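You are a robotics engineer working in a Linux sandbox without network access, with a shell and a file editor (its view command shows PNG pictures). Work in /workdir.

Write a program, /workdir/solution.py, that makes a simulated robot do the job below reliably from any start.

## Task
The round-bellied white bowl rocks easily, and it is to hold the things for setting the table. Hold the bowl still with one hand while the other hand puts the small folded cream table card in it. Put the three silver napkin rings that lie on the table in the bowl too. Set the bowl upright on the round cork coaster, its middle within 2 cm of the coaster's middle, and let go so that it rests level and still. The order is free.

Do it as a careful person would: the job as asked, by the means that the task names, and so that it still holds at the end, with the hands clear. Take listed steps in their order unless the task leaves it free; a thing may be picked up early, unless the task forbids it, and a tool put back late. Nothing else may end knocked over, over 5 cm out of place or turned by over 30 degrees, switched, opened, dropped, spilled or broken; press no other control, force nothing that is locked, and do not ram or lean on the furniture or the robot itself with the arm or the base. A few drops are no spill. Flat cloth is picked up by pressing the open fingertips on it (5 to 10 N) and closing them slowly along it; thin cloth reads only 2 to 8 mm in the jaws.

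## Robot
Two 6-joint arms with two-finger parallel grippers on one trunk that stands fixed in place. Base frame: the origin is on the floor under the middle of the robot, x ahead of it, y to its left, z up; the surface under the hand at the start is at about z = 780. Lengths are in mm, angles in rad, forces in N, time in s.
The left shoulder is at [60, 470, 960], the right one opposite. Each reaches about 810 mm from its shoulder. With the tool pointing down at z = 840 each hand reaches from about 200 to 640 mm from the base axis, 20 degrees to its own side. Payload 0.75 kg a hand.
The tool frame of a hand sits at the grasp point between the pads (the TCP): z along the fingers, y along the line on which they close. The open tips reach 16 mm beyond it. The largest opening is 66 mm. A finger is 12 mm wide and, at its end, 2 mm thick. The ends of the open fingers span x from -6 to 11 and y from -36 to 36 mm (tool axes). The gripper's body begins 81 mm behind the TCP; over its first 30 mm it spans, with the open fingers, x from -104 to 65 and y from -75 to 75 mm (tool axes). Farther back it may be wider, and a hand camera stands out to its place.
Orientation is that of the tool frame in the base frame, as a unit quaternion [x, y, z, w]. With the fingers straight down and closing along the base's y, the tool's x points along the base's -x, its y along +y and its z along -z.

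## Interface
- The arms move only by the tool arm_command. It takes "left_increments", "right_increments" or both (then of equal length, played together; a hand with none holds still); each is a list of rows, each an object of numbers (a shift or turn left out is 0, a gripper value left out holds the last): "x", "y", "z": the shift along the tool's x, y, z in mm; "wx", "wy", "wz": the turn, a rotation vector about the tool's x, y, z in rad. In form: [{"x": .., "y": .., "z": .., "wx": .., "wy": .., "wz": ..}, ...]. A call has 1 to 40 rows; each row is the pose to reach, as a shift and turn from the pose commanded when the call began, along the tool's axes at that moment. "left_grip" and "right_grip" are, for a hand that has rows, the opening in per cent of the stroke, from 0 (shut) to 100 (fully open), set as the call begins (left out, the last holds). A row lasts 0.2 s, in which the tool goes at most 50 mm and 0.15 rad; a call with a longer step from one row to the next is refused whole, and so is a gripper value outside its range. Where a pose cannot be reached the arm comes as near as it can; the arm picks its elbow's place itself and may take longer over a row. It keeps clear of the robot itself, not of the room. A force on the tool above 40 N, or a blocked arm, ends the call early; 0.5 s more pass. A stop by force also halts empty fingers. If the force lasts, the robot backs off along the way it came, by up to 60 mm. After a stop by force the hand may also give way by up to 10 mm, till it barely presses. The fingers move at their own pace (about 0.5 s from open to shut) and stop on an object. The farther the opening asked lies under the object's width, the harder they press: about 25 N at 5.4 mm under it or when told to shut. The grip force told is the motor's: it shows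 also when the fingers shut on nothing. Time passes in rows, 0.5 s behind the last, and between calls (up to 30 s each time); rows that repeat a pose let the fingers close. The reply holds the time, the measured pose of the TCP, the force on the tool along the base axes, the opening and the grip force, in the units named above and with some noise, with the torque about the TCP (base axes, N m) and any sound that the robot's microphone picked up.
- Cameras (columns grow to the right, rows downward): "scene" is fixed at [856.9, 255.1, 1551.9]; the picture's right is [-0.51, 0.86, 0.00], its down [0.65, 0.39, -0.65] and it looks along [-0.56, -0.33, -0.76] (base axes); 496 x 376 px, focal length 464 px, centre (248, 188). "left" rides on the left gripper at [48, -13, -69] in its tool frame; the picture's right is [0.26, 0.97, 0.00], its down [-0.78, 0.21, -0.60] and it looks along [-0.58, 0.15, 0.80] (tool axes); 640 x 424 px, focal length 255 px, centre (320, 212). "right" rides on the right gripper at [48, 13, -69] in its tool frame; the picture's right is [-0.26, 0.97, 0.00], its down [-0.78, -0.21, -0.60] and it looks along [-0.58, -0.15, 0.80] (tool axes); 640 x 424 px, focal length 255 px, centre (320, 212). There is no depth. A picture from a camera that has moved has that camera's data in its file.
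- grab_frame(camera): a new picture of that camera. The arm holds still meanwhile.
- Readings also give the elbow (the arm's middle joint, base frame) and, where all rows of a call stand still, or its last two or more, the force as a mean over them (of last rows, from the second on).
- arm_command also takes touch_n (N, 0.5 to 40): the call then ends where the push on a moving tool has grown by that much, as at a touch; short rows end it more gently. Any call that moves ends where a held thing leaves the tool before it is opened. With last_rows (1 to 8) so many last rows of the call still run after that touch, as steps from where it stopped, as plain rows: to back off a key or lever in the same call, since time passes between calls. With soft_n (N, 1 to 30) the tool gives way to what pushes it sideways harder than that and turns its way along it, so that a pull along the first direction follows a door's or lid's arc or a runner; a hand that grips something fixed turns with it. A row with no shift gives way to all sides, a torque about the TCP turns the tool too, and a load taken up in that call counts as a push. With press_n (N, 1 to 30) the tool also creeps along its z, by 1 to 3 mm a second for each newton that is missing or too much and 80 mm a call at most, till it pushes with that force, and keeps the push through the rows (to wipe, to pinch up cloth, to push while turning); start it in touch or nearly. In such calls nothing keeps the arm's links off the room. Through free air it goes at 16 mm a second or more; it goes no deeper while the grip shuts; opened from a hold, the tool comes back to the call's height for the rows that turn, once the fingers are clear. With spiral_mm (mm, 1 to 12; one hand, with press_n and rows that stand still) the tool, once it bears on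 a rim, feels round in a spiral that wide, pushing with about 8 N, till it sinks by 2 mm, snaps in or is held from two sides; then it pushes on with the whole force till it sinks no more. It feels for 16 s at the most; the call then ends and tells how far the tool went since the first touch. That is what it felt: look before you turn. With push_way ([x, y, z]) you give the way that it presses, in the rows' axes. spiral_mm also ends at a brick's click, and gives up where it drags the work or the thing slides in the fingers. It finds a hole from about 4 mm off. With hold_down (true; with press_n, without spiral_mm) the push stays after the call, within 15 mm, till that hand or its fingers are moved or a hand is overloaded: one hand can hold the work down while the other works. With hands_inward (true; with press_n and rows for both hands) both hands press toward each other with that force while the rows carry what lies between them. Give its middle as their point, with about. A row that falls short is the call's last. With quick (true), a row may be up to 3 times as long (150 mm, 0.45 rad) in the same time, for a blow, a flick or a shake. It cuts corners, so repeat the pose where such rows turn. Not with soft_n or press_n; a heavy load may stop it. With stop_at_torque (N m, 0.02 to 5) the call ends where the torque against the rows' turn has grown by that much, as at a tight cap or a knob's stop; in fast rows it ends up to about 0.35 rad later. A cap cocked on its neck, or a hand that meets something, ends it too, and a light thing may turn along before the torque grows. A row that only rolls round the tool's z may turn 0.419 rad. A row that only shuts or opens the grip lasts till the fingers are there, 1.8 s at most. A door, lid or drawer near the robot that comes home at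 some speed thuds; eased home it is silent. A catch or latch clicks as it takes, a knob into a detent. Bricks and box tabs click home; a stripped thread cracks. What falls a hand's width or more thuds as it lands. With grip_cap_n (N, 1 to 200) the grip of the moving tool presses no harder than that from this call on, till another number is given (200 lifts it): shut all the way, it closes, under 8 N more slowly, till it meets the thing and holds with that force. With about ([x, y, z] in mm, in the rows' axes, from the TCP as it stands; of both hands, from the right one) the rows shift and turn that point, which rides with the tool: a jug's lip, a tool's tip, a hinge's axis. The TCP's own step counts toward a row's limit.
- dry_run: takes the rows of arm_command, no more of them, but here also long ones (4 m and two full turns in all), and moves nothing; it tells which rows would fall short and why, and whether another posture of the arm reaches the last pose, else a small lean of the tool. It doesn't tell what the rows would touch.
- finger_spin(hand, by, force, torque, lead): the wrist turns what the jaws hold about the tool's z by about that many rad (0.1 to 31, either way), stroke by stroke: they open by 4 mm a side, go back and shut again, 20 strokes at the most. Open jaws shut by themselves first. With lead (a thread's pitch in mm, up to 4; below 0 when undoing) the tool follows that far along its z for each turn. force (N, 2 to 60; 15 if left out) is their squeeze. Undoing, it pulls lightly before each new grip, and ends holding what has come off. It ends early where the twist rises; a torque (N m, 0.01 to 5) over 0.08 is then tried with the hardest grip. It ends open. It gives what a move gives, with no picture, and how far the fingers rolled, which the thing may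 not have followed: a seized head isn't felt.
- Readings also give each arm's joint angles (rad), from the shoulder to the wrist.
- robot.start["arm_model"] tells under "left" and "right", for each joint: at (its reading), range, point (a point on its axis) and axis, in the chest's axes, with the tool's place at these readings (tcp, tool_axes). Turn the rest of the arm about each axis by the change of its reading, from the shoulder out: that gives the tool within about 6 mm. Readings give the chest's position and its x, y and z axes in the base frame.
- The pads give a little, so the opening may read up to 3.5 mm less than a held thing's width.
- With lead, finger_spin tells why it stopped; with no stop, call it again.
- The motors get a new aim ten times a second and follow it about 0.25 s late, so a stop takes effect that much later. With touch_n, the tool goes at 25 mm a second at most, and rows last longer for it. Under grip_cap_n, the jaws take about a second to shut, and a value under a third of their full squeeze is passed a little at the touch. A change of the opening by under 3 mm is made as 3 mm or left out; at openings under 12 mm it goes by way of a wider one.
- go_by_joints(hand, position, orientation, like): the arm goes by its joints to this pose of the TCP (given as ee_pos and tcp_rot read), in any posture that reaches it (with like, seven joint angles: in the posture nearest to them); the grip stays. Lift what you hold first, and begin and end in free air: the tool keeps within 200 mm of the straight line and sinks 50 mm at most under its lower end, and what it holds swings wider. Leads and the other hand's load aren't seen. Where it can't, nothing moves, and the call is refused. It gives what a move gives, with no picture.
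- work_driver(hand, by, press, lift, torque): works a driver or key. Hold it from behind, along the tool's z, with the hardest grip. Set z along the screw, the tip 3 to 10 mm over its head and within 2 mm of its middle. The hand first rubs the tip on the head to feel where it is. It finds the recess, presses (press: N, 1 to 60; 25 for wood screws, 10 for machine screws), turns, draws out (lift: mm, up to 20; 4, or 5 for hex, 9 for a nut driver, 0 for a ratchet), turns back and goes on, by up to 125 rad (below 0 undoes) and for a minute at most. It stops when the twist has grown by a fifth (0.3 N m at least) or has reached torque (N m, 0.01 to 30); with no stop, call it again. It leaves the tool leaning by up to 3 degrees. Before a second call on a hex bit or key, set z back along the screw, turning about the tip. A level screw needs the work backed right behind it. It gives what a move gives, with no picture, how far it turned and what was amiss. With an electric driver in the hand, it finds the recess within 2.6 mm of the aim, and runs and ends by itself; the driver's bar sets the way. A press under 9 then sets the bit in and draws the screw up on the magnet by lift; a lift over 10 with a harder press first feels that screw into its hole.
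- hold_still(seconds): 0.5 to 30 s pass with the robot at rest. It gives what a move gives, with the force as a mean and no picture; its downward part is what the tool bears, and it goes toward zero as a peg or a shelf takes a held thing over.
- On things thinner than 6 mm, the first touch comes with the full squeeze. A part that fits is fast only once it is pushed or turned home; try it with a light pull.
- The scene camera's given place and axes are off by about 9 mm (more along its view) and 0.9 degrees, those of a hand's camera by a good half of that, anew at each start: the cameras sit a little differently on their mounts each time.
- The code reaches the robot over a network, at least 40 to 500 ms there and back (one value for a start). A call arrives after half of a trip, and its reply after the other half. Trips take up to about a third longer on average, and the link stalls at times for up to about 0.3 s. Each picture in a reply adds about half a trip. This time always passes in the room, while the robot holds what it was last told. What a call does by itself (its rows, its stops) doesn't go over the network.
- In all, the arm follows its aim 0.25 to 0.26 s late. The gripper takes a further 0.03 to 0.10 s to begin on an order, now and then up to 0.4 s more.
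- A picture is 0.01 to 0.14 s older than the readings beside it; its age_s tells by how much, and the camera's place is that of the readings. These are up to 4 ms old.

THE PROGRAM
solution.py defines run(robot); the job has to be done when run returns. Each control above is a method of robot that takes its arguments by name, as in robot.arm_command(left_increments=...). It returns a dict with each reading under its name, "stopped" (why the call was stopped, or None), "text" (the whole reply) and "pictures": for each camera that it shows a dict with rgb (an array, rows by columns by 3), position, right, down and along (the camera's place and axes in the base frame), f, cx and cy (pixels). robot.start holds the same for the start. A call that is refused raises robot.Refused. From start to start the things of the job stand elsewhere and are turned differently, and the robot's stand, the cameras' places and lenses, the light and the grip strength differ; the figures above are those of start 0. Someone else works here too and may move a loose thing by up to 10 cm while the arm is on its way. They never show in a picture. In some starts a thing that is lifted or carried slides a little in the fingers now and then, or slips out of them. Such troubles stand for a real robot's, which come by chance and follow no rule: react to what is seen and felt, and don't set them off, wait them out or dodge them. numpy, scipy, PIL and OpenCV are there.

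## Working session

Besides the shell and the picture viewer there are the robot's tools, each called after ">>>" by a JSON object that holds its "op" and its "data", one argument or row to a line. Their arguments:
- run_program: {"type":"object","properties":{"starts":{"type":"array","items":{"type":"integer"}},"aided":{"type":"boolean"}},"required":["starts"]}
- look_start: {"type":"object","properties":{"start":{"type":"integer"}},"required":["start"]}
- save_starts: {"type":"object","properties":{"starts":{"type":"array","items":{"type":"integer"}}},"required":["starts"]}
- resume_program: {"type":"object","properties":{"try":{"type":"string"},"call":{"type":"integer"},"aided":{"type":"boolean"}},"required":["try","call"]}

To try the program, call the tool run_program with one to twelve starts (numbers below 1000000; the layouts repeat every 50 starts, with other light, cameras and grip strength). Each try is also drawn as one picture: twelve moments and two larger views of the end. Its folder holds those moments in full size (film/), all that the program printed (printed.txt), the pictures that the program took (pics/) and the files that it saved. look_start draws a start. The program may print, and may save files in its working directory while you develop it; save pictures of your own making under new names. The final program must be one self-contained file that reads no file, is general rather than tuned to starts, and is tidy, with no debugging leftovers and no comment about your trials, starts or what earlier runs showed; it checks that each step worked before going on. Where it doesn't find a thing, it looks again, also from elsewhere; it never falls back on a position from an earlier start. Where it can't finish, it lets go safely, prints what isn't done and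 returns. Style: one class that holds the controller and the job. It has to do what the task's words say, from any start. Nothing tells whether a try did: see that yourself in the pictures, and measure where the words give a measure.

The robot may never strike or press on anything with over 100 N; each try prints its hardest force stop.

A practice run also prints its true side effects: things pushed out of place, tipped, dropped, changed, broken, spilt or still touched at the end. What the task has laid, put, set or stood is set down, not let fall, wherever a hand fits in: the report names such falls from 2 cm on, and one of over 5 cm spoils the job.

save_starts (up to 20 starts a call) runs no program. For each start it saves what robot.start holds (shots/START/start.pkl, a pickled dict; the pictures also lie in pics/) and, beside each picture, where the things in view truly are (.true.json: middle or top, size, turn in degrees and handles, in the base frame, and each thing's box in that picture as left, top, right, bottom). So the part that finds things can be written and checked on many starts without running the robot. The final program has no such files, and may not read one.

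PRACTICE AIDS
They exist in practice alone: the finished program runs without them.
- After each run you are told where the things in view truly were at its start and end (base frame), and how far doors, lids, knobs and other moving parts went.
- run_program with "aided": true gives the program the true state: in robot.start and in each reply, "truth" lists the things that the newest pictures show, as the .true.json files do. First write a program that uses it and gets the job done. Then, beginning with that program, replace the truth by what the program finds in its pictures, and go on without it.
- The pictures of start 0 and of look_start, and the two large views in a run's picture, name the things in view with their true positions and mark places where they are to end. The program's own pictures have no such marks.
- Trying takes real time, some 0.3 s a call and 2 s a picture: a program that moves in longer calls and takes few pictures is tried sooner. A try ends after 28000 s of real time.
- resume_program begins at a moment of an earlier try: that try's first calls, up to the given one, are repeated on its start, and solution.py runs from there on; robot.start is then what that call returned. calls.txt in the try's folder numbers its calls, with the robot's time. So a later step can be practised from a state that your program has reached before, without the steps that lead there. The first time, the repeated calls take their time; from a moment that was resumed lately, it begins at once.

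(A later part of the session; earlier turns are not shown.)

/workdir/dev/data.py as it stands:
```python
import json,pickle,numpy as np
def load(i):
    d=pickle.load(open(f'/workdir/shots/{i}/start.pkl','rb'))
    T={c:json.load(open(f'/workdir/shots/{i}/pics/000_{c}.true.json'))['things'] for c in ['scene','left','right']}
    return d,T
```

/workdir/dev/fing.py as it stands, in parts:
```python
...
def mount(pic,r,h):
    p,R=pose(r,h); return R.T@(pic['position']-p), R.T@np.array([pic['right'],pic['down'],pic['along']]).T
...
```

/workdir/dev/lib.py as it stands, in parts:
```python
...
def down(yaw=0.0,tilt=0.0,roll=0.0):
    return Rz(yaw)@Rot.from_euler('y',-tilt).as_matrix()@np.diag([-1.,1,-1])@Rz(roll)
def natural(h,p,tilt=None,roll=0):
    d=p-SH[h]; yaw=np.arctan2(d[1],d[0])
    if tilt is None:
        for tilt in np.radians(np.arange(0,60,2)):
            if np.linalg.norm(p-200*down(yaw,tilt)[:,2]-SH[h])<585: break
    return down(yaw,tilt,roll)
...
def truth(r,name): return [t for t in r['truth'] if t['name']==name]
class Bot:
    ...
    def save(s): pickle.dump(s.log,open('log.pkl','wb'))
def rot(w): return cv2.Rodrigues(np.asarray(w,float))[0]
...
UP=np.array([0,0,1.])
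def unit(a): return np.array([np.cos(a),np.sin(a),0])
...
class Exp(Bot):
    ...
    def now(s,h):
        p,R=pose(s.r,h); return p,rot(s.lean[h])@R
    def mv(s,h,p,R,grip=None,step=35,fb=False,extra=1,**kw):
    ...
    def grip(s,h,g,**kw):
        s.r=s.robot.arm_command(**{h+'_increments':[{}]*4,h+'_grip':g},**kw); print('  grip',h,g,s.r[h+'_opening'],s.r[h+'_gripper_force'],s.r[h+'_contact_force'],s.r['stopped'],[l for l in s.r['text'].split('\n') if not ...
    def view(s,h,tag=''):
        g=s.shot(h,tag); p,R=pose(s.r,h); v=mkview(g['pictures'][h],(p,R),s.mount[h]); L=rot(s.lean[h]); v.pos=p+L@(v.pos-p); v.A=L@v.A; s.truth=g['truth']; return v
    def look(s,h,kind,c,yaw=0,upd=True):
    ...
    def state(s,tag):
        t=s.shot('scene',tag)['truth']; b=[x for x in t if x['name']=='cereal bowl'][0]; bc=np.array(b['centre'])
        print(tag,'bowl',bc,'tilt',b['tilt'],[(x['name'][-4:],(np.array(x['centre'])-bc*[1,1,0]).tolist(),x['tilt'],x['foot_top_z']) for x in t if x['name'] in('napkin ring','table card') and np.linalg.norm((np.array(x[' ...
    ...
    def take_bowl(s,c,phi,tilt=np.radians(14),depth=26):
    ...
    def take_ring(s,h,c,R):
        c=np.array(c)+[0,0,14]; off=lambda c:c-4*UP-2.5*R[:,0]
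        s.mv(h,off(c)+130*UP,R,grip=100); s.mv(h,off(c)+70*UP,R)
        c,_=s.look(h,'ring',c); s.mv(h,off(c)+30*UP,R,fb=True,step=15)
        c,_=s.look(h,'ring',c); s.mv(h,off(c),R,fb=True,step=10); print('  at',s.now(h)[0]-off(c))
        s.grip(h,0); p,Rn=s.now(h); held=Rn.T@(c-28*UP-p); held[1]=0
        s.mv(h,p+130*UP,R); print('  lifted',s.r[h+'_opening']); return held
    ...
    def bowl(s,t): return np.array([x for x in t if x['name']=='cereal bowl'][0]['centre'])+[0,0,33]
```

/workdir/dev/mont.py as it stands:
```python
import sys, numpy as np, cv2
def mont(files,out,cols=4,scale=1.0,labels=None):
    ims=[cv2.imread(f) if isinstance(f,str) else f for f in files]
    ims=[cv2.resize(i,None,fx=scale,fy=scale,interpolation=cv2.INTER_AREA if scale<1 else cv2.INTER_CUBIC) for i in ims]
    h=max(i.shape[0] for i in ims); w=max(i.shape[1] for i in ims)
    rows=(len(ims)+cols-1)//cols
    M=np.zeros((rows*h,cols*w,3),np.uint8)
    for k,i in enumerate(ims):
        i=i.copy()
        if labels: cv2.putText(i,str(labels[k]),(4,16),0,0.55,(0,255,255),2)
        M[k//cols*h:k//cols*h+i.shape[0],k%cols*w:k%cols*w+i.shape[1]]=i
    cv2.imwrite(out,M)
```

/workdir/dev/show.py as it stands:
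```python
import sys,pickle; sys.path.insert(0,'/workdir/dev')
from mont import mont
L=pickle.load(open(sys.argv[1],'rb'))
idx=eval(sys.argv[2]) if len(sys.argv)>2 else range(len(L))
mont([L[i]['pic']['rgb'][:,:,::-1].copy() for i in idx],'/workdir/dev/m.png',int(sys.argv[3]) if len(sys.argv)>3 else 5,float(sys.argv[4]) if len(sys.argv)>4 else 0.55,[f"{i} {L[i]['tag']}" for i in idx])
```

View /workdir/dev/m.png

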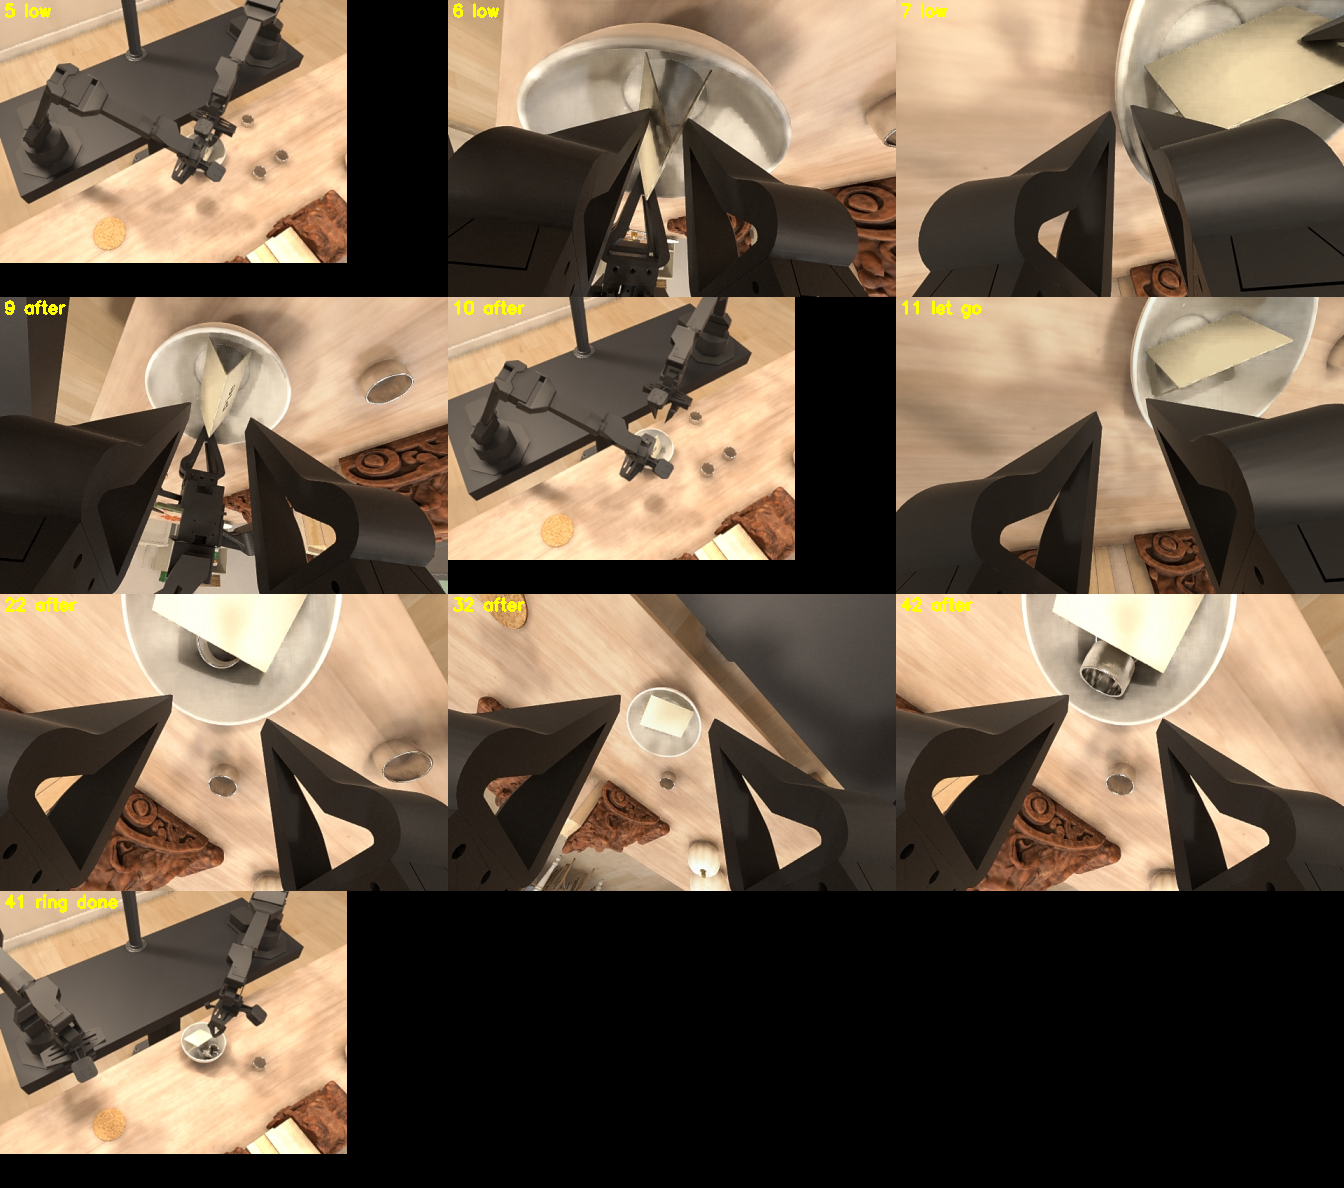

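```bash
cd /workdir
sed -n 10,18p runs/010_start17/calls.txt
cat dev/lib.py > solution.py; cat >> solution.py <<'EOF'
def run(robot):
    b=Exp(robot); b.mount['right']=np.array([-2,-3,-1.9,0,0,0]); b.mount['left']=np.array([3,3.3,-4.3,0,0,0])
    try: job(b,dict(truth=b.state('start')))
    finally: b.save()
def near(s,h,name,p=None):
    s.view(h,'over'); p=s.now(h)[0] if p is None else p
    return min([np.array(x['centre']) for x in s.truth if name in x['name']],key=lambda c:np.linalg.norm(c-p))
def job(s,r):
    rings=[np.array(t['centre']) for t in truth(r,'napkin ring')]; h='left'
    s.grip('right',40); p,Rr=s.now('right'); s.mv('right',p-90*Rr[:,2],Rr,step=15); s.mv('right',[300,-400,1000],down(0))
    psi=np.radians(-61)
    for k,c in enumerate(rings):
        R=natural('left',c,np.radians(5)); s.mv(h,c+130*UP,R,grip=100); c=near(s,h,'ring',c); R=natural('left',c,np.radians(5))
        held=s.take_ring('left',c,R)+[0,0,-14]
        bc=s.bowl(s.state('pre'))*[1,1,0]
        a=psi+np.radians([210,30,-60][k]); ty=psi+np.radians([30,30,-60][k])
        R2=rot(np.radians(12)*np.cross(-UP,unit(psi)))@down(ty)
        path=[[(8,840),(10,807)],[(36,860),(36,832),(26,817)],[(39,865),(39,838),(28,820)]][k]
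        s.mv(h,bc+path[0][0]*unit(a)+900*UP-R2@held,R2)
        for rr,z in path:
            c=near(s,h,'ring'); s.mv(h,s.now(h)[0]+bc+rr*unit(a)+z*UP-c,R2,fb=True,step=6)
            if z<835: s.state(f'at {rr} {z}')
        s.grip(h,78); s.state('ring released')
        s.mv(h,s.now(h)[0]-110*R2[:,2],R2,step=15); s.state('ring done'); s.view(h,'after')
EOF
```

```text
10 14.7 s grab_frame
11 15.4 s grab_frame
12 17.6 s arm_command
13 20.4 s arm_command
14 22.7 s arm_command
15 25.0 s arm_command
16 26.6 s arm_command
17 27.1 s grab_frame
18 29.3 s arm_command
```

>>> {"op": "resume_program", "data": {
  "try": "runs/010_start17",
  "call": 14,
  "aided": true
}}

```text
start 17: the program ran to its end; ended at 140 s after 77 calls; force stops 0; side effects: none; picture: runs/013_start17/film.png
truly, at the start (base frame, mm): cereal bowl middle [431.0, -93.0, 814.0], turned -146.0 degrees; table card middle [324.0, 93.0, 808.0], turned 155.0 degrees; bowl top [431.0, -93.0, 788.0], turned -146.0 degrees; napkin ring middle [491.0, 100.0, 794.0], turned 55.0 degrees; napkin ring middle [300.0, 205.0, 794.0], turned 5.0 degrees; napkin ring middle [483.0, 207.0, 794.0], turned 69.0 degrees; coaster top [405.0, -415.0, 786.0], turned -105.0 degrees; coaster middle [405.0, -415.0, 783.0], turned -105.0 degrees
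truly, at the end (base frame, mm): cereal bowl middle [342.0, -23.0, 814.0], turned -143.0 degrees; table card middle [324.0, 93.0, 808.0], turned 155.0 degrees; bowl top [342.0, -23.0, 788.0], turned -143.0 degrees; napkin ring middle [332.0, -16.0, 803.0], turned 79.0 degrees; napkin ring middle [371.0, -35.0, 821.0], turned 17.0 degrees; napkin ring middle [324.0, -48.0, 818.0], turned -1.0 degrees; coaster top [405.0, -415.0, 786.0], turned -105.0 degrees; coaster middle [405.0, -415.0, 783.0], turned -105.0 degrees; short tan coverless book middle [742.0, -16.0, 853.0], turned 0.0 degrees; short pale coverless book middle [743.0, -49.0, 854.0], turned 0.0 degrees; tall coverless book middle [743.0, -78.0, 864.0], turned 0.0 degrees; glue-stained coverless book middle [741.0, -110.0, 860.0], turned 0.0 degrees; thin coverless book middle [743.0, -139.0, 865.0], turned 0.0 degrees
start bowl [341. -29. 814.] tilt 0 []
  grip right 40 26.5 0.0 [4.8, 4.4, 1.5] None []
  at [ 1.   1.6 -1.5]
  grip left 0 44.9 32.1 [6.5, -5.3, 6.6] None []
  lifted 44.9
pre bowl [341. -29. 814.] tilt 0 []
at 10 807 bowl [341. -29. 814.] tilt 0 [('ring', [-8.0, 5.0, 806.0], 9, [788.0, 825.0])]
  grip left 78 51.0 0.1 [-4.5, 7.2, 3.8] None []
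ring released bowl [341. -28. 814.] tilt 1 [('ring', [-9.0, 2.0, 802.0], 1, [788.0, 817.0])]
ring done bowl [341. -23. 814.] tilt 0 [('ring', [-8.0, 1.0, 802.0], 0, [788.0, 816.0])]
  at [2.2 0.5 0.8]
  grip left 0 43.9 32.0 [4.0, -2.7, 5.9] None []
  lifted 43.9
pre bowl [341. -23. 814.] tilt 0 [('ring', [-8.0, 1.0, 802.0], 0, [788.0, 816.0])]
at 36 832 bowl [341. -23. 814.] tilt 0 [('ring', [-8.0, 1.0, 802.0], 0, [788.0, 816.0]), ('ring', [29.0, -20.0, 831.0], 10, [813.0, 849.0])]
at 26 817 bowl [342. -23. 814.] tilt 0 [('ring', [-13.0, 6.0, 806.0], 9, [787.0, 824.0]), ('ring', [25.0, -15.0, 818.0], 10, [800.0, 836.0])]
  grip left 78 51.7 0.0 [-1.3, 4.0, 1.9] None []
ring released bowl [342. -23. 814.] tilt 0 [('ring', [-13.0, 6.0, 805.0], 9, [787.0, 823.0]), ('ring', [25.0, -15.0, 817.0], 11, [799.0, 836.0])]
ring done bowl [342. -23. 814.] tilt 0 [('ring', [-13.0, 7.0, 805.0], 9, [787.0, 823.0]), ('ring', [25.0, -14.0, 817.0], 11, [799.0, 836.0])]
  at [2.9 1.  0.1]
  grip left 0 44.5 32.3 [-2.2, 2.3, 6.5] None []
  lifted 44.5
pre bowl [342. -23. 814.] tilt 0 [('ring', [-13.0, 7.0, 805.0], 9, [787.0, 823.0]), ('ring', [25.0, -14.0, 817.0], 11, [799.0, 836.0])]
at 28 820 bowl [341. -23. 814.] tilt 0 [('ring', [-9.0, 6.0, 802.0], 0, [788.0, 816.0]), ('ring', [29.0, -14.0, 821.0], 16, [800.0, 841.0]), ('ring', [-16.0, -33.0, 827.0], 24, [802.0, 853.0])]
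  grip left 78 51.7 0.0 [0.6, -3.4, 4.8] None []
ring released bowl [342. -23. 814.] tilt 0 [('ring', [-10.0, 7.0, 802.0], 0, [788.0, 816.0]), ('ring', [28.0, -14.0, 821.0], 16, [800.0, 841.0]), ('ring', [-17.0, -32.0, 826.0], 24, [801.0, 852.0])]
ring done bowl [342. -23. 814.] tilt 0 [('ring', [-10.0, 7.0, 803.0], 2, [788.0, 817.0]), ('ring', [29.0, -12.0, 821.0], 21, [799.0, 843.0]), ('ring', [-18.0, -25.0, 818.0], 51, [786.0, 849.0])]
```

```bash
cd /workdir; python3 dev/show.py runs/013_start17/log.pkl "[i for i,l in enumerate(L) if l['tag'] in('after',)]+[len(L)-5,len(L)-7,len(L)-8]" 3 0.8
```

```text
(no output)
```

View /workdir/dev/m.png

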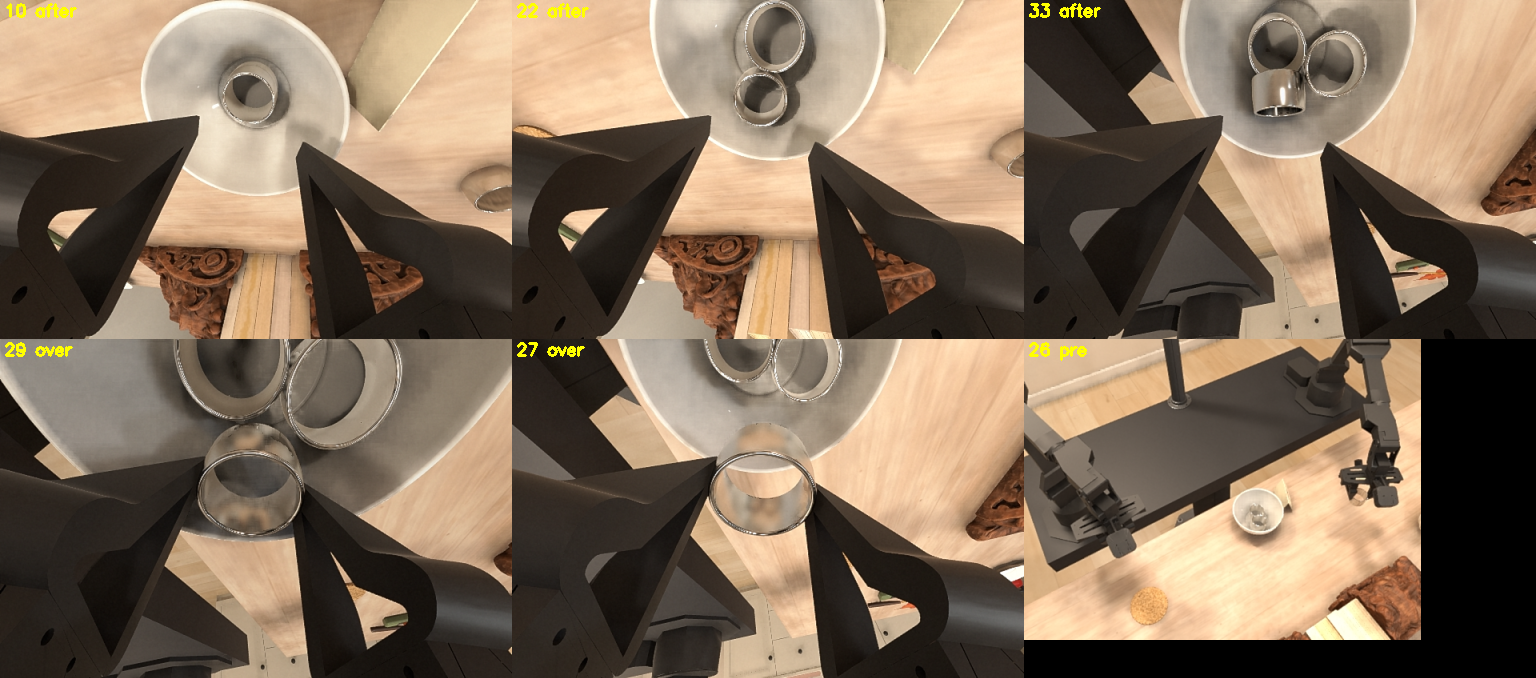

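```bash
cd /workdir; python3 -c "
import pickle
L=pickle.load(open('runs/013_start17/log.pkl','rb')); print(L[10]['tag'],L[10]['r']['clock'])"; sed -n 33,40p runs/013_start17/calls.txt
cat dev/lib.py | sed 's/off=lambda c:c-4\*UP-2.5\*R\[:,0\]/off=lambda c:c+2*UP-2.5*R[:,0]/' > solution.py; cat >> solution.py <<'EOF'
def run(robot):
    b=Exp(robot); b.mount['right']=np.array([-2,-3,-1.9,0,0,0]); b.mount['left']=np.array([3,3.3,-4.3,0,0,0])
    try: job(b,dict(truth=b.state('start')))
    finally: b.save()
def near(s,h,name,p=None):
    s.view(h,'over'); p=s.now(h)[0] if p is None else p
    return min([np.array(x['centre']) for x in s.truth if name in x['name']],key=lambda c:np.linalg.norm(c-p))
def job(s,r):
    bc=s.bowl(r['truth'])*[1,1,0]; h='left'; psi=np.radians(-61); n=psi+np.pi/2
    rings=sorted([np.array(t['centre']) for t in truth(r,'napkin ring')],key=lambda c:np.linalg.norm((c-bc)[:2])); t=truth(r,'table card')[0]
    s.mv(h,[330,100,960],down(-.5))
    c=np.array(t['centre'])*[1,1,0]+780*UP; yaw=np.radians((t['yaw']+140)%180-140); tilt=np.radians(20)
    off=lambda c:c+(55+16-28)*UP-20*unit(yaw); R=down(yaw,tilt)
    s.mv(h,off(c)+80*UP,R,grip=70)
    c,yaw=s.look(h,'card',c,yaw); R=down(yaw,tilt); s.mv(h,off(c)+40*UP,R,fb=True,step=15)
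    c,yaw=s.look(h,'card',c,yaw); R=down(yaw,tilt); s.mv(h,off(c),R,fb=True,step=10)
    s.grip(h,0,grip_cap_n=3); p,Rn=s.now(h); held=Rn.T@(c-p); held[1]=0
    s.mv(h,p+90*UP,R,step=20); R=down(psi,tilt)
    s.mv(h,bc-70*unit(psi)+868*UP-R@held,R,step=20)
    for o,z in ((-15,882),(-3,862),(0,843)):
        c=near(s,h,'card'); s.mv(h,s.now(h)[0]+rings[0]*[1,1,0]+z*UP+o*unit(psi)-c,R,fb=True,step=10)
    s.state('low'); s.grip(h,50,grip_cap_n=200); s.state('released')
    s.mv(h,s.now(h)[0]-110*R[:,2],R,step=15); s.view(h,'after'); s.state('after')
    for k,c in enumerate(rings[1:]):
        R=natural('left',c,np.radians(5)); s.mv(h,c+150*UP,R,grip=100); c=near(s,h,'ring',c); R=natural('left',c,np.radians(5))
        held=s.take_ring('left',c,R)+[0,0,-14]
        bc=s.bowl(s.state('pre'))*[1,1,0]
        a=n+np.radians([37,-37][k]); ty=a-[np.pi,0][k]
        R2=rot(np.radians(12)*np.cross(-UP,unit(psi)))@down(ty)
        s.mv(h,bc+42*unit(a)+910*UP-R2@held,R2)
        for rr,z in [(41,865),(39,840)]:
            c=near(s,h,'ring'); s.mv(h,s.now(h)[0]+bc+rr*unit(a)+z*UP-c,R2,fb=True,step=6)
        s.state('low'); s.grip(h,78); s.state('ring released')
        s.mv(h,s.now(h)[0]+100*UP,R2,step=15); s.state('ring done'); s.view(h,'after')
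EOF
```

```text
after 65.5
33 52.4 s grab_frame
34 55.8 s arm_command
35 56.3 s grab_frame
36 59.4 s arm_command
37 60.0 s grab_frame
38 62.1 s arm_command
39 62.6 s grab_frame
40 65.5 s arm_command
```

>>> {"op": "resume_program", "data": {
  "try": "runs/013_start17",
  "call": 40,
  "aided": true
}}

```text
start 17: the program ran to its end; ended at 172 s after 68 calls; force stops 0; side effects: none; picture: runs/014_start17/film.png
truly, at the start (base frame, mm): cereal bowl middle [431.0, -93.0, 814.0], turned -146.0 degrees; table card middle [324.0, 93.0, 808.0], turned 155.0 degrees; bowl top [431.0, -93.0, 788.0], turned -146.0 degrees; napkin ring middle [491.0, 100.0, 794.0], turned 55.0 degrees; napkin ring middle [300.0, 205.0, 794.0], turned 5.0 degrees; napkin ring middle [483.0, 207.0, 794.0], turned 69.0 degrees; coaster top [405.0, -415.0, 786.0], turned -105.0 degrees; coaster middle [405.0, -415.0, 783.0], turned -105.0 degrees
truly, at the end (base frame, mm): cereal bowl middle [341.0, -23.0, 814.0], turned -143.0 degrees; table card middle [317.0, -23.0, 846.0], turned 91.0 degrees; bowl top [341.0, -23.0, 788.0], turned -143.0 degrees; napkin ring middle [329.0, -21.0, 802.0], turned 66.0 degrees; napkin ring middle [392.0, 225.0, 794.0], turned 6.0 degrees; napkin ring middle [375.0, -28.0, 819.0], turned 94.0 degrees; coaster top [405.0, -415.0, 786.0], turned -105.0 degrees; coaster middle [405.0, -415.0, 783.0], turned -105.0 degrees; short tan coverless book middle [742.0, -16.0, 853.0], turned 0.0 degrees; short pale coverless book middle [743.0, -49.0, 854.0], turned 0.0 degrees; tall coverless book middle [743.0, -78.0, 864.0], turned 0.0 degrees; glue-stained coverless book middle [741.0, -110.0, 860.0], turned 0.0 degrees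; thin coverless book middle [743.0, -139.0, 865.0], turned 0.0 degrees; dark carved bookend middle [739.0, 124.0, 878.0], turned -180.0 degrees; brown carved bookend middle [746.0, -273.0, 878.0], turned 0.0 degrees
start bowl [341. -23. 814.] tilt 0 [('ring', [-6.0, 2.0, 802.0], 0, [788.0, 816.0])]
  grip left 0 21.1 1.1 [-1.1, 1.1, 4.1] None []
low bowl [341. -23. 814.] tilt 0 [('card', [-5.0, -1.0, 847.0], 0, [818.0, 875.0]), ('ring', [-6.0, 2.0, 802.0], 0, [788.0, 816.0])]
  grip left 50 33.3 0.1 [-1.2, 4.2, 3.9] None []
released bowl [341. -23. 814.] tilt 0 [('card', [-5.0, -1.0, 844.0], 0, [816.0, 871.0]), ('ring', [-6.0, 2.0, 802.0], 0, [788.0, 816.0])]
after bowl [341. -23. 814.] tilt 0 [('card', [-5.0, -1.0, 844.0], 0, [816.0, 871.0]), ('ring', [-6.0, 2.0, 802.0], 0, [788.0, 816.0])]
  look left ring q0.01 c [294.7 184.9 818.2] d [ -6.4 -21.1  12. ] w [ 0. -0.  0.] lean [-2.3  2.3  0. ]
  at [-1.3  5.5 -1.9]
  grip left 0 0.0 25.0 [-4.2, 5.5, 3.5] None []
  lifted 0.0
pre bowl [341. -23. 814.] tilt 0 [('card', [-5.0, -1.0, 844.0], 0, [816.0, 871.0]), ('ring', [-6.0, 2.0, 802.0], 0, [788.0, 816.0])]
low bowl [341. -23. 814.] tilt 0 [('card', [-5.0, -1.0, 844.0], 0, [816.0, 871.0]), ('ring', [-6.0, 2.0, 802.0], 0, [788.0, 816.0])]
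  grip left 78 51.7 0.1 [12.0, -15.1, 2.8] None []
ring released bowl [341. -23. 814.] tilt 0 [('card', [-5.0, -1.0, 844.0], 0, [816.0, 871.0]), ('ring', [-6.0, 2.0, 802.0], 0, [788.0, 816.0])]
ring done bowl [341. -23. 814.] tilt 0 [('card', [-5.0, -1.0, 844.0], 0, [816.0, 871.0]), ('ring', [-6.0, 2.0, 802.0], 0, [788.0, 816.0])]
  at [ 1.6 -2.4  1.4]
  grip left 0 44.2 32.1 [5.1, -2.8, 6.8] None []
  lifted 44.2
pre bowl [341. -23. 814.] tilt 0 [('card', [-5.0, -1.0, 844.0], 0, [816.0, 871.0]), ('ring', [-6.0, 2.0, 802.0], 0, [788.0, 816.0])]
low bowl [341. -23. 814.] tilt 0 [('card', [1.0, -9.0, 842.0], 20, [799.0, 885.0]), ('ring', [40.0, -7.0, 842.0], 10, [825.0, 860.0])]
  grip left 78 51.0 0.0 [4.4, -7.0, 4.9] None []
ring released bowl [341. -23. 814.] tilt 0 [('card', [-24.0, 0.0, 846.0], 22, [808.0, 885.0]), ('ring', [34.0, -5.0, 819.0], 30, [793.0, 844.0])]
ring done bowl [341. -23. 814.] tilt 0 [('card', [-24.0, 0.0, 846.0], 22, [808.0, 885.0]), ('ring', [-12.0, 2.0, 802.0], 0, [788.0, 816.0]), ('ring', [34.0, -5.0, 819.0], 30, [793.0, 844.0])]
```

```bash
cd /workdir
cat dev/lib.py | sed 's/off=lambda c:c-4\*UP-2.5\*R\[:,0\]/off=lambda c:c+2*UP-2.5*R[:,0]/' > solution.py; cat >> solution.py <<'EOF'
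def run(robot):
    b=Exp(robot); b.mount['right']=np.array([-2,-3,-1.9,0,0,0]); b.mount['left']=np.array([3,3.3,-4.3,0,0,0])
    try: job(b,dict(truth=b.state('start')))
    finally: b.save()
def near(s,h,name,p=None):
    s.view(h,'over'); p=s.now(h)[0] if p is None else p
    return min([np.array(x['centre']) for x in s.truth if name in x['name']],key=lambda c:np.linalg.norm(c-p))
def job(s,r):
    bc=s.bowl(r['truth'])*[1,1,0]; h='left'; psi=np.radians(-61); n=psi+np.pi/2
    rings=sorted([np.array(t['centre']) for t in truth(r,'napkin ring')],key=lambda c:np.linalg.norm((c-bc)[:2])); t=truth(r,'table card')[0]
    for k,c in enumerate(rings[1:]):
        for _ in range(2):
            R=natural('left',c,np.radians(5)); s.mv(h,c+150*UP,R,grip=100); c=near(s,h,'ring',c); R=natural('left',c,np.radians(5))
            held=s.take_ring('left',c,R)+[0,0,-14]
            if s.r['left_opening']>30: break
        bc=s.bowl(s.state('pre'))*[1,1,0]
        a=n+np.radians([46,-50][k]); ty=a-[np.pi,0][k]
        R2=rot(np.radians(10)*np.cross(-UP,unit(psi)))@down(ty)
        s.mv(h,bc+39*unit(a)+900*UP-R2@held,R2)
        for rr,z in [(39,860),(38,836),(30,821)]:
            c=near(s,h,'ring'); s.mv(h,s.now(h)[0]+bc+rr*unit(a)+z*UP-c,R2,fb=True,step=6)
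        s.state('low'); s.grip(h,78)
        s.mv(h,s.now(h)[0]+100*UP-15*unit(a),R2,step=15); s.state('ring done'); s.view(h,'after')
    s.mv(h,[330,200,960],down(-.5))
    s.take_bowl(bc+847*UP,psi)
    c=np.array(t['centre'])*[1,1,0]+780*UP; yaw=np.radians((t['yaw']+140)%180-140); tilt=np.radians(20)
    off=lambda c:c+(55+16-28)*UP-20*unit(yaw); R=down(yaw,tilt)
    s.mv(h,off(c)+80*UP,R,grip=70)
    c,yaw=s.look(h,'card',c,yaw); R=down(yaw,tilt); s.mv(h,off(c)+40*UP,R,fb=True,step=15)
    c,yaw=s.look(h,'card',c,yaw); R=down(yaw,tilt); s.mv(h,off(c),R,fb=True,step=10)
    s.grip(h,0,grip_cap_n=3); p,Rn=s.now(h); held=Rn.T@(c+27.5*UP-p); held[1]=0
    s.mv(h,p+90*UP,R,step=20); R=rot(np.radians(50)*np.cross(UP,unit(n)))@down(psi,tilt)
    bc=s.bowl(s.state('pre'))*[1,1,0]; tgt=bc-12*unit(n)
    s.mv(h,tgt-70*unit(psi)+900*UP-R@held,R,step=20)
    for o,z in ((-30,895),(-8,872),(0,856)):
        c=near(s,h,'card'); s.mv(h,s.now(h)[0]+tgt+z*UP+o*unit(psi)-c,R,fb=True,step=10)
    s.state('low'); s.view('right','after'); s.view(h,'after'); s.grip(h,50,grip_cap_n=200); s.state('released')
    s.mv(h,s.now(h)[0]-110*R[:,2],R,step=15); s.view(h,'after'); s.state('after')
EOF
```

```text
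(no output)
```

>>> {"op": "resume_program", "data": {
  "try": "runs/013_start17",
  "call": 40,
  "aided": true
}}

```text
start 17: the program ran to its end; ended at 191 s after 82 calls; force stops 0; side effects: bowl is still touched; picture: runs/015_start17/film.png
truly, at the start (base frame, mm): cereal bowl middle [431.0, -93.0, 814.0], turned -146.0 degrees; table card middle [324.0, 93.0, 808.0], turned 155.0 degrees; bowl top [431.0, -93.0, 788.0], turned -146.0 degrees; napkin ring middle [491.0, 100.0, 794.0], turned 55.0 degrees; napkin ring middle [300.0, 205.0, 794.0], turned 5.0 degrees; napkin ring middle [483.0, 207.0, 794.0], turned 69.0 degrees; coaster top [405.0, -415.0, 786.0], turned -105.0 degrees; coaster middle [405.0, -415.0, 783.0], turned -105.0 degrees
truly, at the end (base frame, mm): cereal bowl middle [341.0, -22.0, 814.0], turned -143.0 degrees; table card middle [328.0, -29.0, 841.0], turned 118.0 degrees; bowl top [341.0, -22.0, 788.0], turned -143.0 degrees; napkin ring middle [334.0, -29.0, 802.0], turned 70.0 degrees; napkin ring middle [338.0, 5.0, 816.0], turned -15.0 degrees; napkin ring middle [365.0, -39.0, 816.0], turned 73.0 degrees; coaster top [405.0, -415.0, 786.0], turned -105.0 degrees; coaster middle [405.0, -415.0, 783.0], turned -105.0 degrees; glue-stained coverless book middle [741.0, -110.0, 860.0], turned 0.0 degrees; tall coverless book middle [743.0, -78.0, 864.0], turned 0.0 degrees; short pale coverless book middle [743.0, -49.0, 854.0], turned 0.0 degrees; thin coverless book middle [743.0, -139.0, 865.0], turned 0.0 degrees; short tan coverless book middle [742.0, -16.0, 853.0], turned 0.0 degrees; dark carved bookend middle [739.0, 124.0, 878.0], turned -180.0 degrees; brown carved bookend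 middle [746.0, -273.0, 878.0], turned 0.0 degrees
1]
  grip left 0 43.9 31.4 [6.3, -3.8, 9.9] None []
  lifted 43.9
pre bowl [341. -23. 814.] tilt 0 [('ring', [-6.0, 2.0, 802.0], 0, [788.0, 816.0])]
low bowl [341. -23. 814.] tilt 0 [('ring', [-5.0, -3.0, 802.0], 0, [788.0, 816.0]), ('ring', [11.0, 30.0, 831.0], 9, [813.0, 848.0])]
  grip left 78 51.3 0.2 [0.9, -0.2, 5.5] None []
ring done bowl [341. -23. 814.] tilt 0 [('ring', [-6.0, -6.0, 802.0], 0, [788.0, 816.0]), ('ring', [4.0, 23.0, 814.0], 63, [784.0, 845.0])]
  at [ 2.1 -1.   0.2]
  grip left 0 44.5 32.0 [-2.5, 2.4, 5.0] None []
  lifted 44.5
pre bowl [341. -23. 814.] tilt 0 [('ring', [-6.0, -6.0, 802.0], 0, [788.0, 816.0]), ('ring', [4.0, 23.0, 814.0], 63, [784.0, 845.0])]
low bowl [341. -23. 814.] tilt 0 [('ring', [-6.0, -6.0, 802.0], 0, [788.0, 816.0]), ('ring', [4.0, 24.0, 814.0], 63, [784.0, 845.0]), ('ring', [35.0, -13.0, 829.0], 10, [810.0, 849.0])]
  grip left 78 51.7 0.0 [1.8, -1.7, 3.9] None []
ring done bowl [341. -23. 814.] tilt 0 [('ring', [-7.0, -6.0, 802.0], 0, [788.0, 816.0]), ('ring', [-2.0, 28.0, 815.0], 54, [785.0, 846.0]), ('ring', [32.0, -11.0, 824.0], 22, [800.0, 849.0])]
  at [ 1.7 -0.3 -0.6]
  grip right 0 10.9 32.4 [-0.3, -2.1, 7.5] None []
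gripped bowl [341. -23. 814.] tilt 0 [('ring', [-7.0, -6.0, 802.0], 0, [788.0, 816.0]), ('ring', [-3.0, 28.0, 815.0], 54, [785.0, 846.0]), ('ring', [28.0, -14.0, 822.0], 30, [797.0, 846.0])]
  look right bowl q0.18 c [342.7 -25.4 849.3] d [ 0.5  1.4 -1.1] w [-0.6  0.7  0. ] lean [-0.8 -1.6  0. ]
  grip left 0 20.4 11.5 [-0.5, 0.5, 2.5] None []
pre bowl [341. -23. 814.] tilt 0 [('ring', [-7.0, -6.0, 802.0], 0, [788.0, 816.0]), ('ring', [-3.0, 28.0, 815.0], 54, [785.0, 846.0]), ('ring', [28.0, -14.0, 822.0], 30, [797.0, 846.0])]
low bowl [341. -22. 814.] tilt 0 [('card', [-11.0, -6.0, 856.0], 50, [818.0, 893.0]), ('ring', [-7.0, -7.0, 802.0], 0, [788.0, 816.0]), ('ring', [-3.0, 27.0, 815.0], 54, [785.0, 846.0]), ('ring', [28.0, -14.0, 822.0], 30, [797.0, 846.0])]
  grip left 50 33.3 0.0 [-10.5, 11.6, 3.0] None []
released bowl [341. -22. 814.] tilt 0 [('card', [-10.0, -5.0, 850.0], 58, [816.0, 884.0]), ('ring', [-7.0, -7.0, 802.0], 0, [788.0, 816.0]), ('ring', [-3.0, 27.0, 815.0], 54, [784.0, 846.0]), ('ring', [28.0, -14.0, 822.0], 30, [797.0, 846.0])]
after bowl [341. -22. 814.] tilt 0 [('card', [-13.0, -7.0, 841.0], 77, [811.0, 871.0]), ('ring', [-7.0, -7.0, 802.0], 0, [788.0, 816.0]), ('ring', [-3.0, 27.0, 816.0], 54, [784.0, 847.0]), ('ring', [24.0, -17.0, 816.0], 52, [789.0, 844.0])]
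```

```bash
cd /workdir; python3 dev/show.py runs/015_start17/log.pkl "[i for i,l in enumerate(L) if l['tag'] in('after','low')][2:]" 3 0.7
```

```text
(no output)
```

View /workdir/dev/m.png

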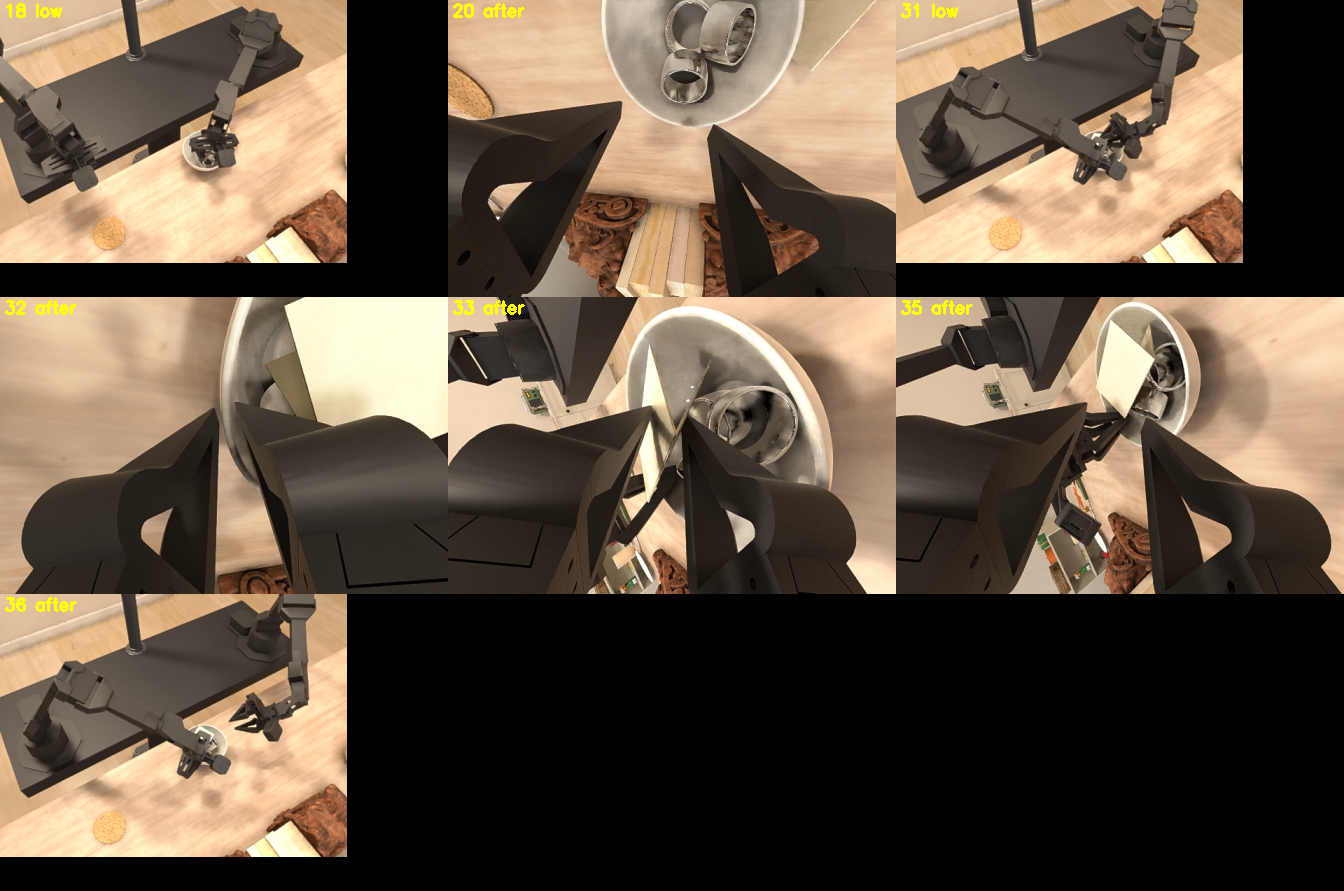

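```bash
cd /workdir
cat > dev/st.py <<'EOF'
import sys; sys.path.insert(0,'/workdir/dev')
from data import load
import numpy as np,cv2
from mont import mont
def things(i):
    d,T=load(i); t=T['scene']
    g=lambda n:[x for x in t if x['name']==n]
    co=g('coaster')[0]
    return dict(bowl=np.array(g('cereal bowl')[0]['centre'][:2]),card=np.array(g('table card')[0]['centre'][:2]),yaw=np.radians(g('table card')[0]['yaw']),rings=[np.array(x['centre'][:2]) for x in g('napkin ring')],coaster=np.array(co.get('top',co.get('centre'))[:2]))
if __name__=='__main__':
    L=np.array([60,470]);R=np.array([60,-470]); out=[]
    G=np.stack(np.meshgrid(np.arange(315,500,5),np.arange(-250,150,5)),-1).reshape(-1,2)
    for i in range(40):
        t=things(i); u=np.array([np.cos(t['yaw']),np.sin(t['yaw'])]); d=t['card']-L
        ok=np.ones(len(G),bool)
        for r in t['rings']: ok&=np.linalg.norm(G-r,axis=1)>125
        q=G-t['card']; ok&=np.hypot(np.maximum(abs(q@u)-45,0),np.maximum(abs(q@[-u[1],u[0]])-23,0))>100
        c=np.maximum(np.linalg.norm(G-L,axis=1),np.linalg.norm(G-R,axis=1)-30)+1e4*~ok; s=G[c.argmin()]
        out.append(f"{i}: card d{np.linalg.norm(d):.0f} a{np.degrees(np.arccos(abs(d@u)/np.linalg.norm(d))):.0f} spot {s} L{np.linalg.norm(s-L):.0f} rings "+' '.join(f"{min(np.linalg.norm(r-L),np.linalg.norm(r-R)):.0f}" for r in t['rings']))
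    for a,b in zip(out[:20],out[20:]): print(a.ljust(62),b)
    ims=[]
    for i in (0,5,9,17):
        d,T=load(i); p=d['pictures']['scene']; im=cv2.convertScaleAbs(p['rgb'][:,:,::-1],alpha=1.8); A=np.array([p['right'],p['down'],p['along']])
        for x,z,col in((185,890,(0,255,0)),(150,850,(0,0,255)),(185,850,(255,0,0))):
            P=(np.array([[-150,-560,z],[x,-560,z],[x,560,z]])-p['position'])@A.T; uv=P[:,:2]/P[:,2:]*p['f']+[p['cx'],p['cy']]
            cv2.polylines(im,[uv.astype(np.int32)],False,col,1)
        ims.append(im); print(p['position'])
    mont(ims,'dev/m.png',2,1.3)
EOF
python3 dev/st.py
```

```text
0: card d502 a26 spot [455  15] L603 rings 602 392 433         20: card d447 a13 spot [320 -55] L586 rings 533 300 435
1: card d472 a66 spot [320 -35] L568 rings 554 439 477         21: card d511 a33 spot [315 -50] L579 rings 668 421 557
2: card d397 a71 spot [315  15] L522 rings 439 270 545         22: card d463 a64 spot [315 -20] L552 rings 407 330 488
3: card d547 a48 spot [315  15] L522 rings 616 452 569         23: card d462 a69 spot [315  15] L522 rings 648 359 519
4: card d419 a48 spot [315  15] L522 rings 691 346 428         24: card d537 a41 spot [ 315 -105] L629 rings 702 584 454
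5: card d555 a37 spot [315 -60] L588 rings 683 386 533         25: card d547 a72 spot [315 -65] L593 rings 682 460 560
6: card d564 a55 spot [ 315 -100] L624 rings 588 416 433       26: card d472 a13 spot [315 -40] L570 rings 683 551 446
7: card d495 a71 spot [440  20] L589 rings 698 412 417         27: card d520 a41 spot [315 -10] L544 rings 639 472 473
8: card d540 a39 spot [315 -65] L593 rings 630 398 641         28: card d420 a10 spot [315  15] L522 rings 666 297 614
9: card d524 a86 spot [410 105] L506 rings 633 425 381         29: card d589 a41 spot [495 110] L565 rings 598 437 453
10: card d493 a65 spot [315  15] L522 rings 619 245 334        30: card d444 a34 spot [315  15] L522 rings 602 332 510
11: card d472 a85 spot [435  15] L590 rings 686 329 474        31: card d376 a43 spot [315  10] L526 rings 399 281 514
12: card d489 a68 spot [320 -75] L604 rings 610 397 487        32: card d377 a60 spot [315  15] L522 rings 589 320 525
13: card d434 a38 spot [465  20] L605 rings 507 453 529        33: card d533 a5 spot [ 315 -145] L666 rings 602 444 534
14: card d460 a1 spot [430  20] L583 rings 515 290 463         34: card d499 a39 spot [435 -30] L625 rings 633 427 591
15: card d486 a84 spot [435   5] L597 rings 578 347 521        35: card d531 a27 spot [315 -80] L606 rings 649 407 512
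16: card d550 a45 spot [315  15] L522 rings 624 352 450        36: card d517 a27 spot [440 -10] L612 rings 524 415 596
17: card d460 a30 spot [315 -40] L570 rings 568 358 498        37: card d496 a28 spot [485  20] L619 rings 595 515 495
18: card d508 a76 spot [315 -40] L570 rings 654 401 464        38: card d425 a50 spot [315 -10] L544 rings 651 322 596
19: card d323 a69 spot [315  15] L522 rings 645 293 464        39: card d455 a25 spot [315 -60] L588 rings 583 336 650
[ 856.9  255.1 1551.9]
[ 589.   591.2 1566.3]
[ 778.8 -456.2 1643.4]
[ 732.3 -371.9 1707.3]
```

View /workdir/dev/m.png

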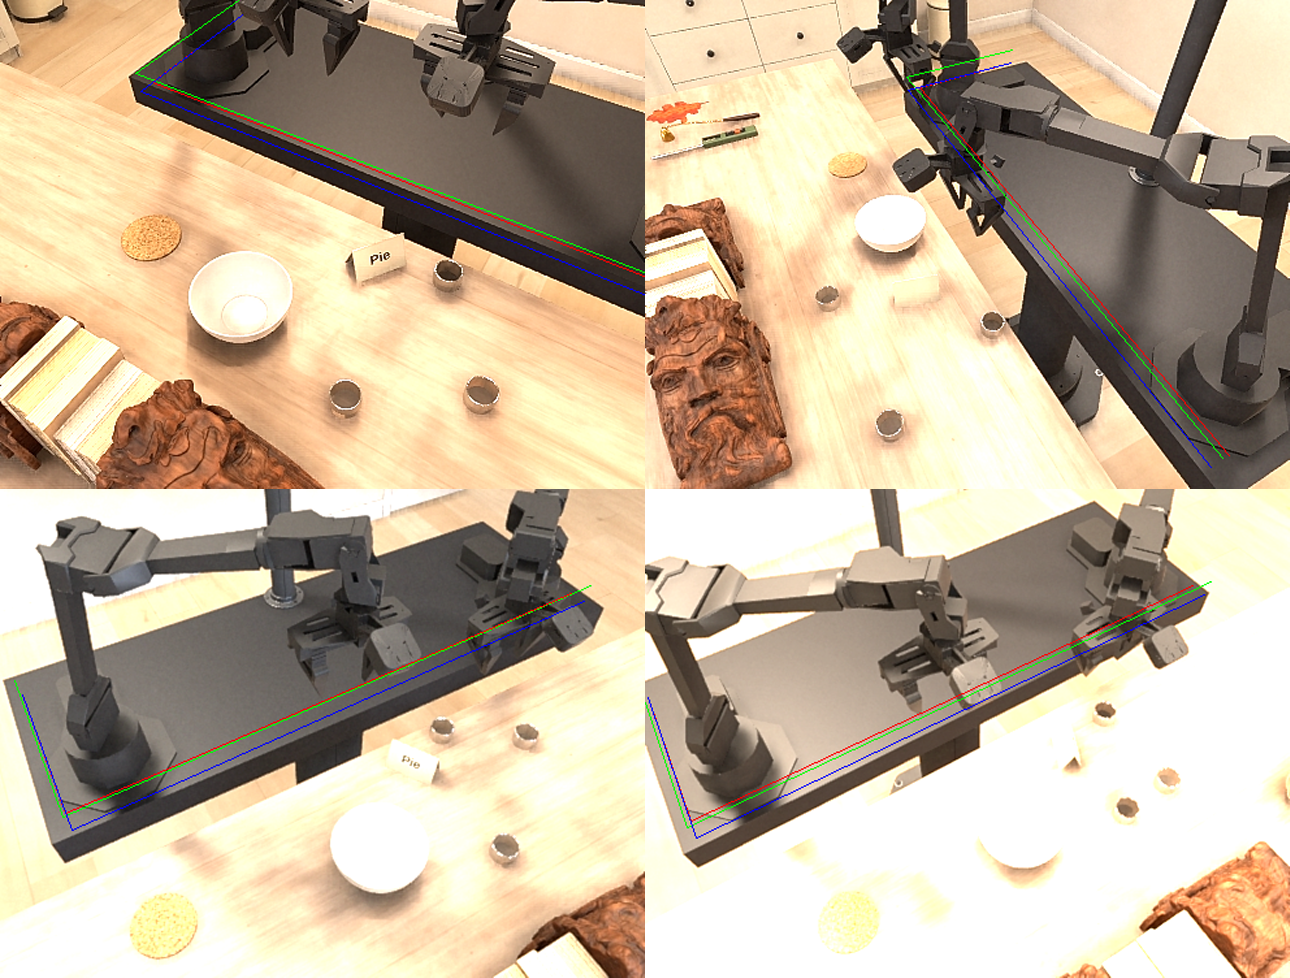

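>>> {"op": "save_starts", "data": {
  "starts": [50,51,52,53,54,55,56,57,58,59,60,61,62,63,64,65,66,67,68,69]
}}

```text
shots/50: start.pkl, pics/000_scene.true.json, pics/000_right.true.json, pics/000_left.true.json
shots/51: start.pkl, pics/000_scene.true.json, pics/000_right.true.json, pics/000_left.true.json
shots/52: start.pkl, pics/000_scene.true.json, pics/000_right.true.json, pics/000_left.true.json
shots/53: start.pkl, pics/000_scene.true.json, pics/000_right.true.json, pics/000_left.true.json
shots/54: start.pkl, pics/000_scene.true.json, pics/000_right.true.json, pics/000_left.true.json
shots/55: start.pkl, pics/000_scene.true.json, pics/000_right.true.json, pics/000_left.true.json
shots/56: start.pkl, pics/000_scene.true.json, pics/000_right.true.json, pics/000_left.true.json
shots/57: start.pkl, pics/000_scene.true.json, pics/000_right.true.json, pics/000_left.true.json
shots/58: start.pkl, pics/000_scene.true.json, pics/000_right.true.json, pics/000_left.true.json
shots/59: start.pkl, pics/000_scene.true.json, pics/000_right.true.json, pics/000_left.true.json
shots/60: start.pkl, pics/000_scene.true.json, pics/000_right.true.json, pics/000_left.true.json
shots/61: start.pkl, pics/000_scene.true.json, pics/000_right.true.json, pics/000_left.true.json
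shots/62: start.pkl, pics/000_scene.true.json, pics/000_right.true.json, pics/000_left.true.json
shots/63: start.pkl, pics/000_scene.true.json, pics/000_right.true.json, pics/000_left.true.json
shots/64: start.pkl, pics/000_scene.true.json, pics/000_right.true.json, pics/000_left.true.json
shots/65: start.pkl, pics/000_scene.true.json, pics/000_right.true.json, pics/000_left.true.json
shots/66: start.pkl, pics/000_scene.true.json, pics/000_right.true.json, pics/000_left.true.json
shots/67: start.pkl, pics/000_scene.true.json, pics/000_right.true.json, pics/000_left.true.json
shots/68: start.pkl, pics/000_scene.true.json, pics/000_right.true.json, pics/000_left.true.json
shots/69: start.pkl, pics/000_scene.true.json, pics/000_right.true.json, pics/000_left.true.json
```

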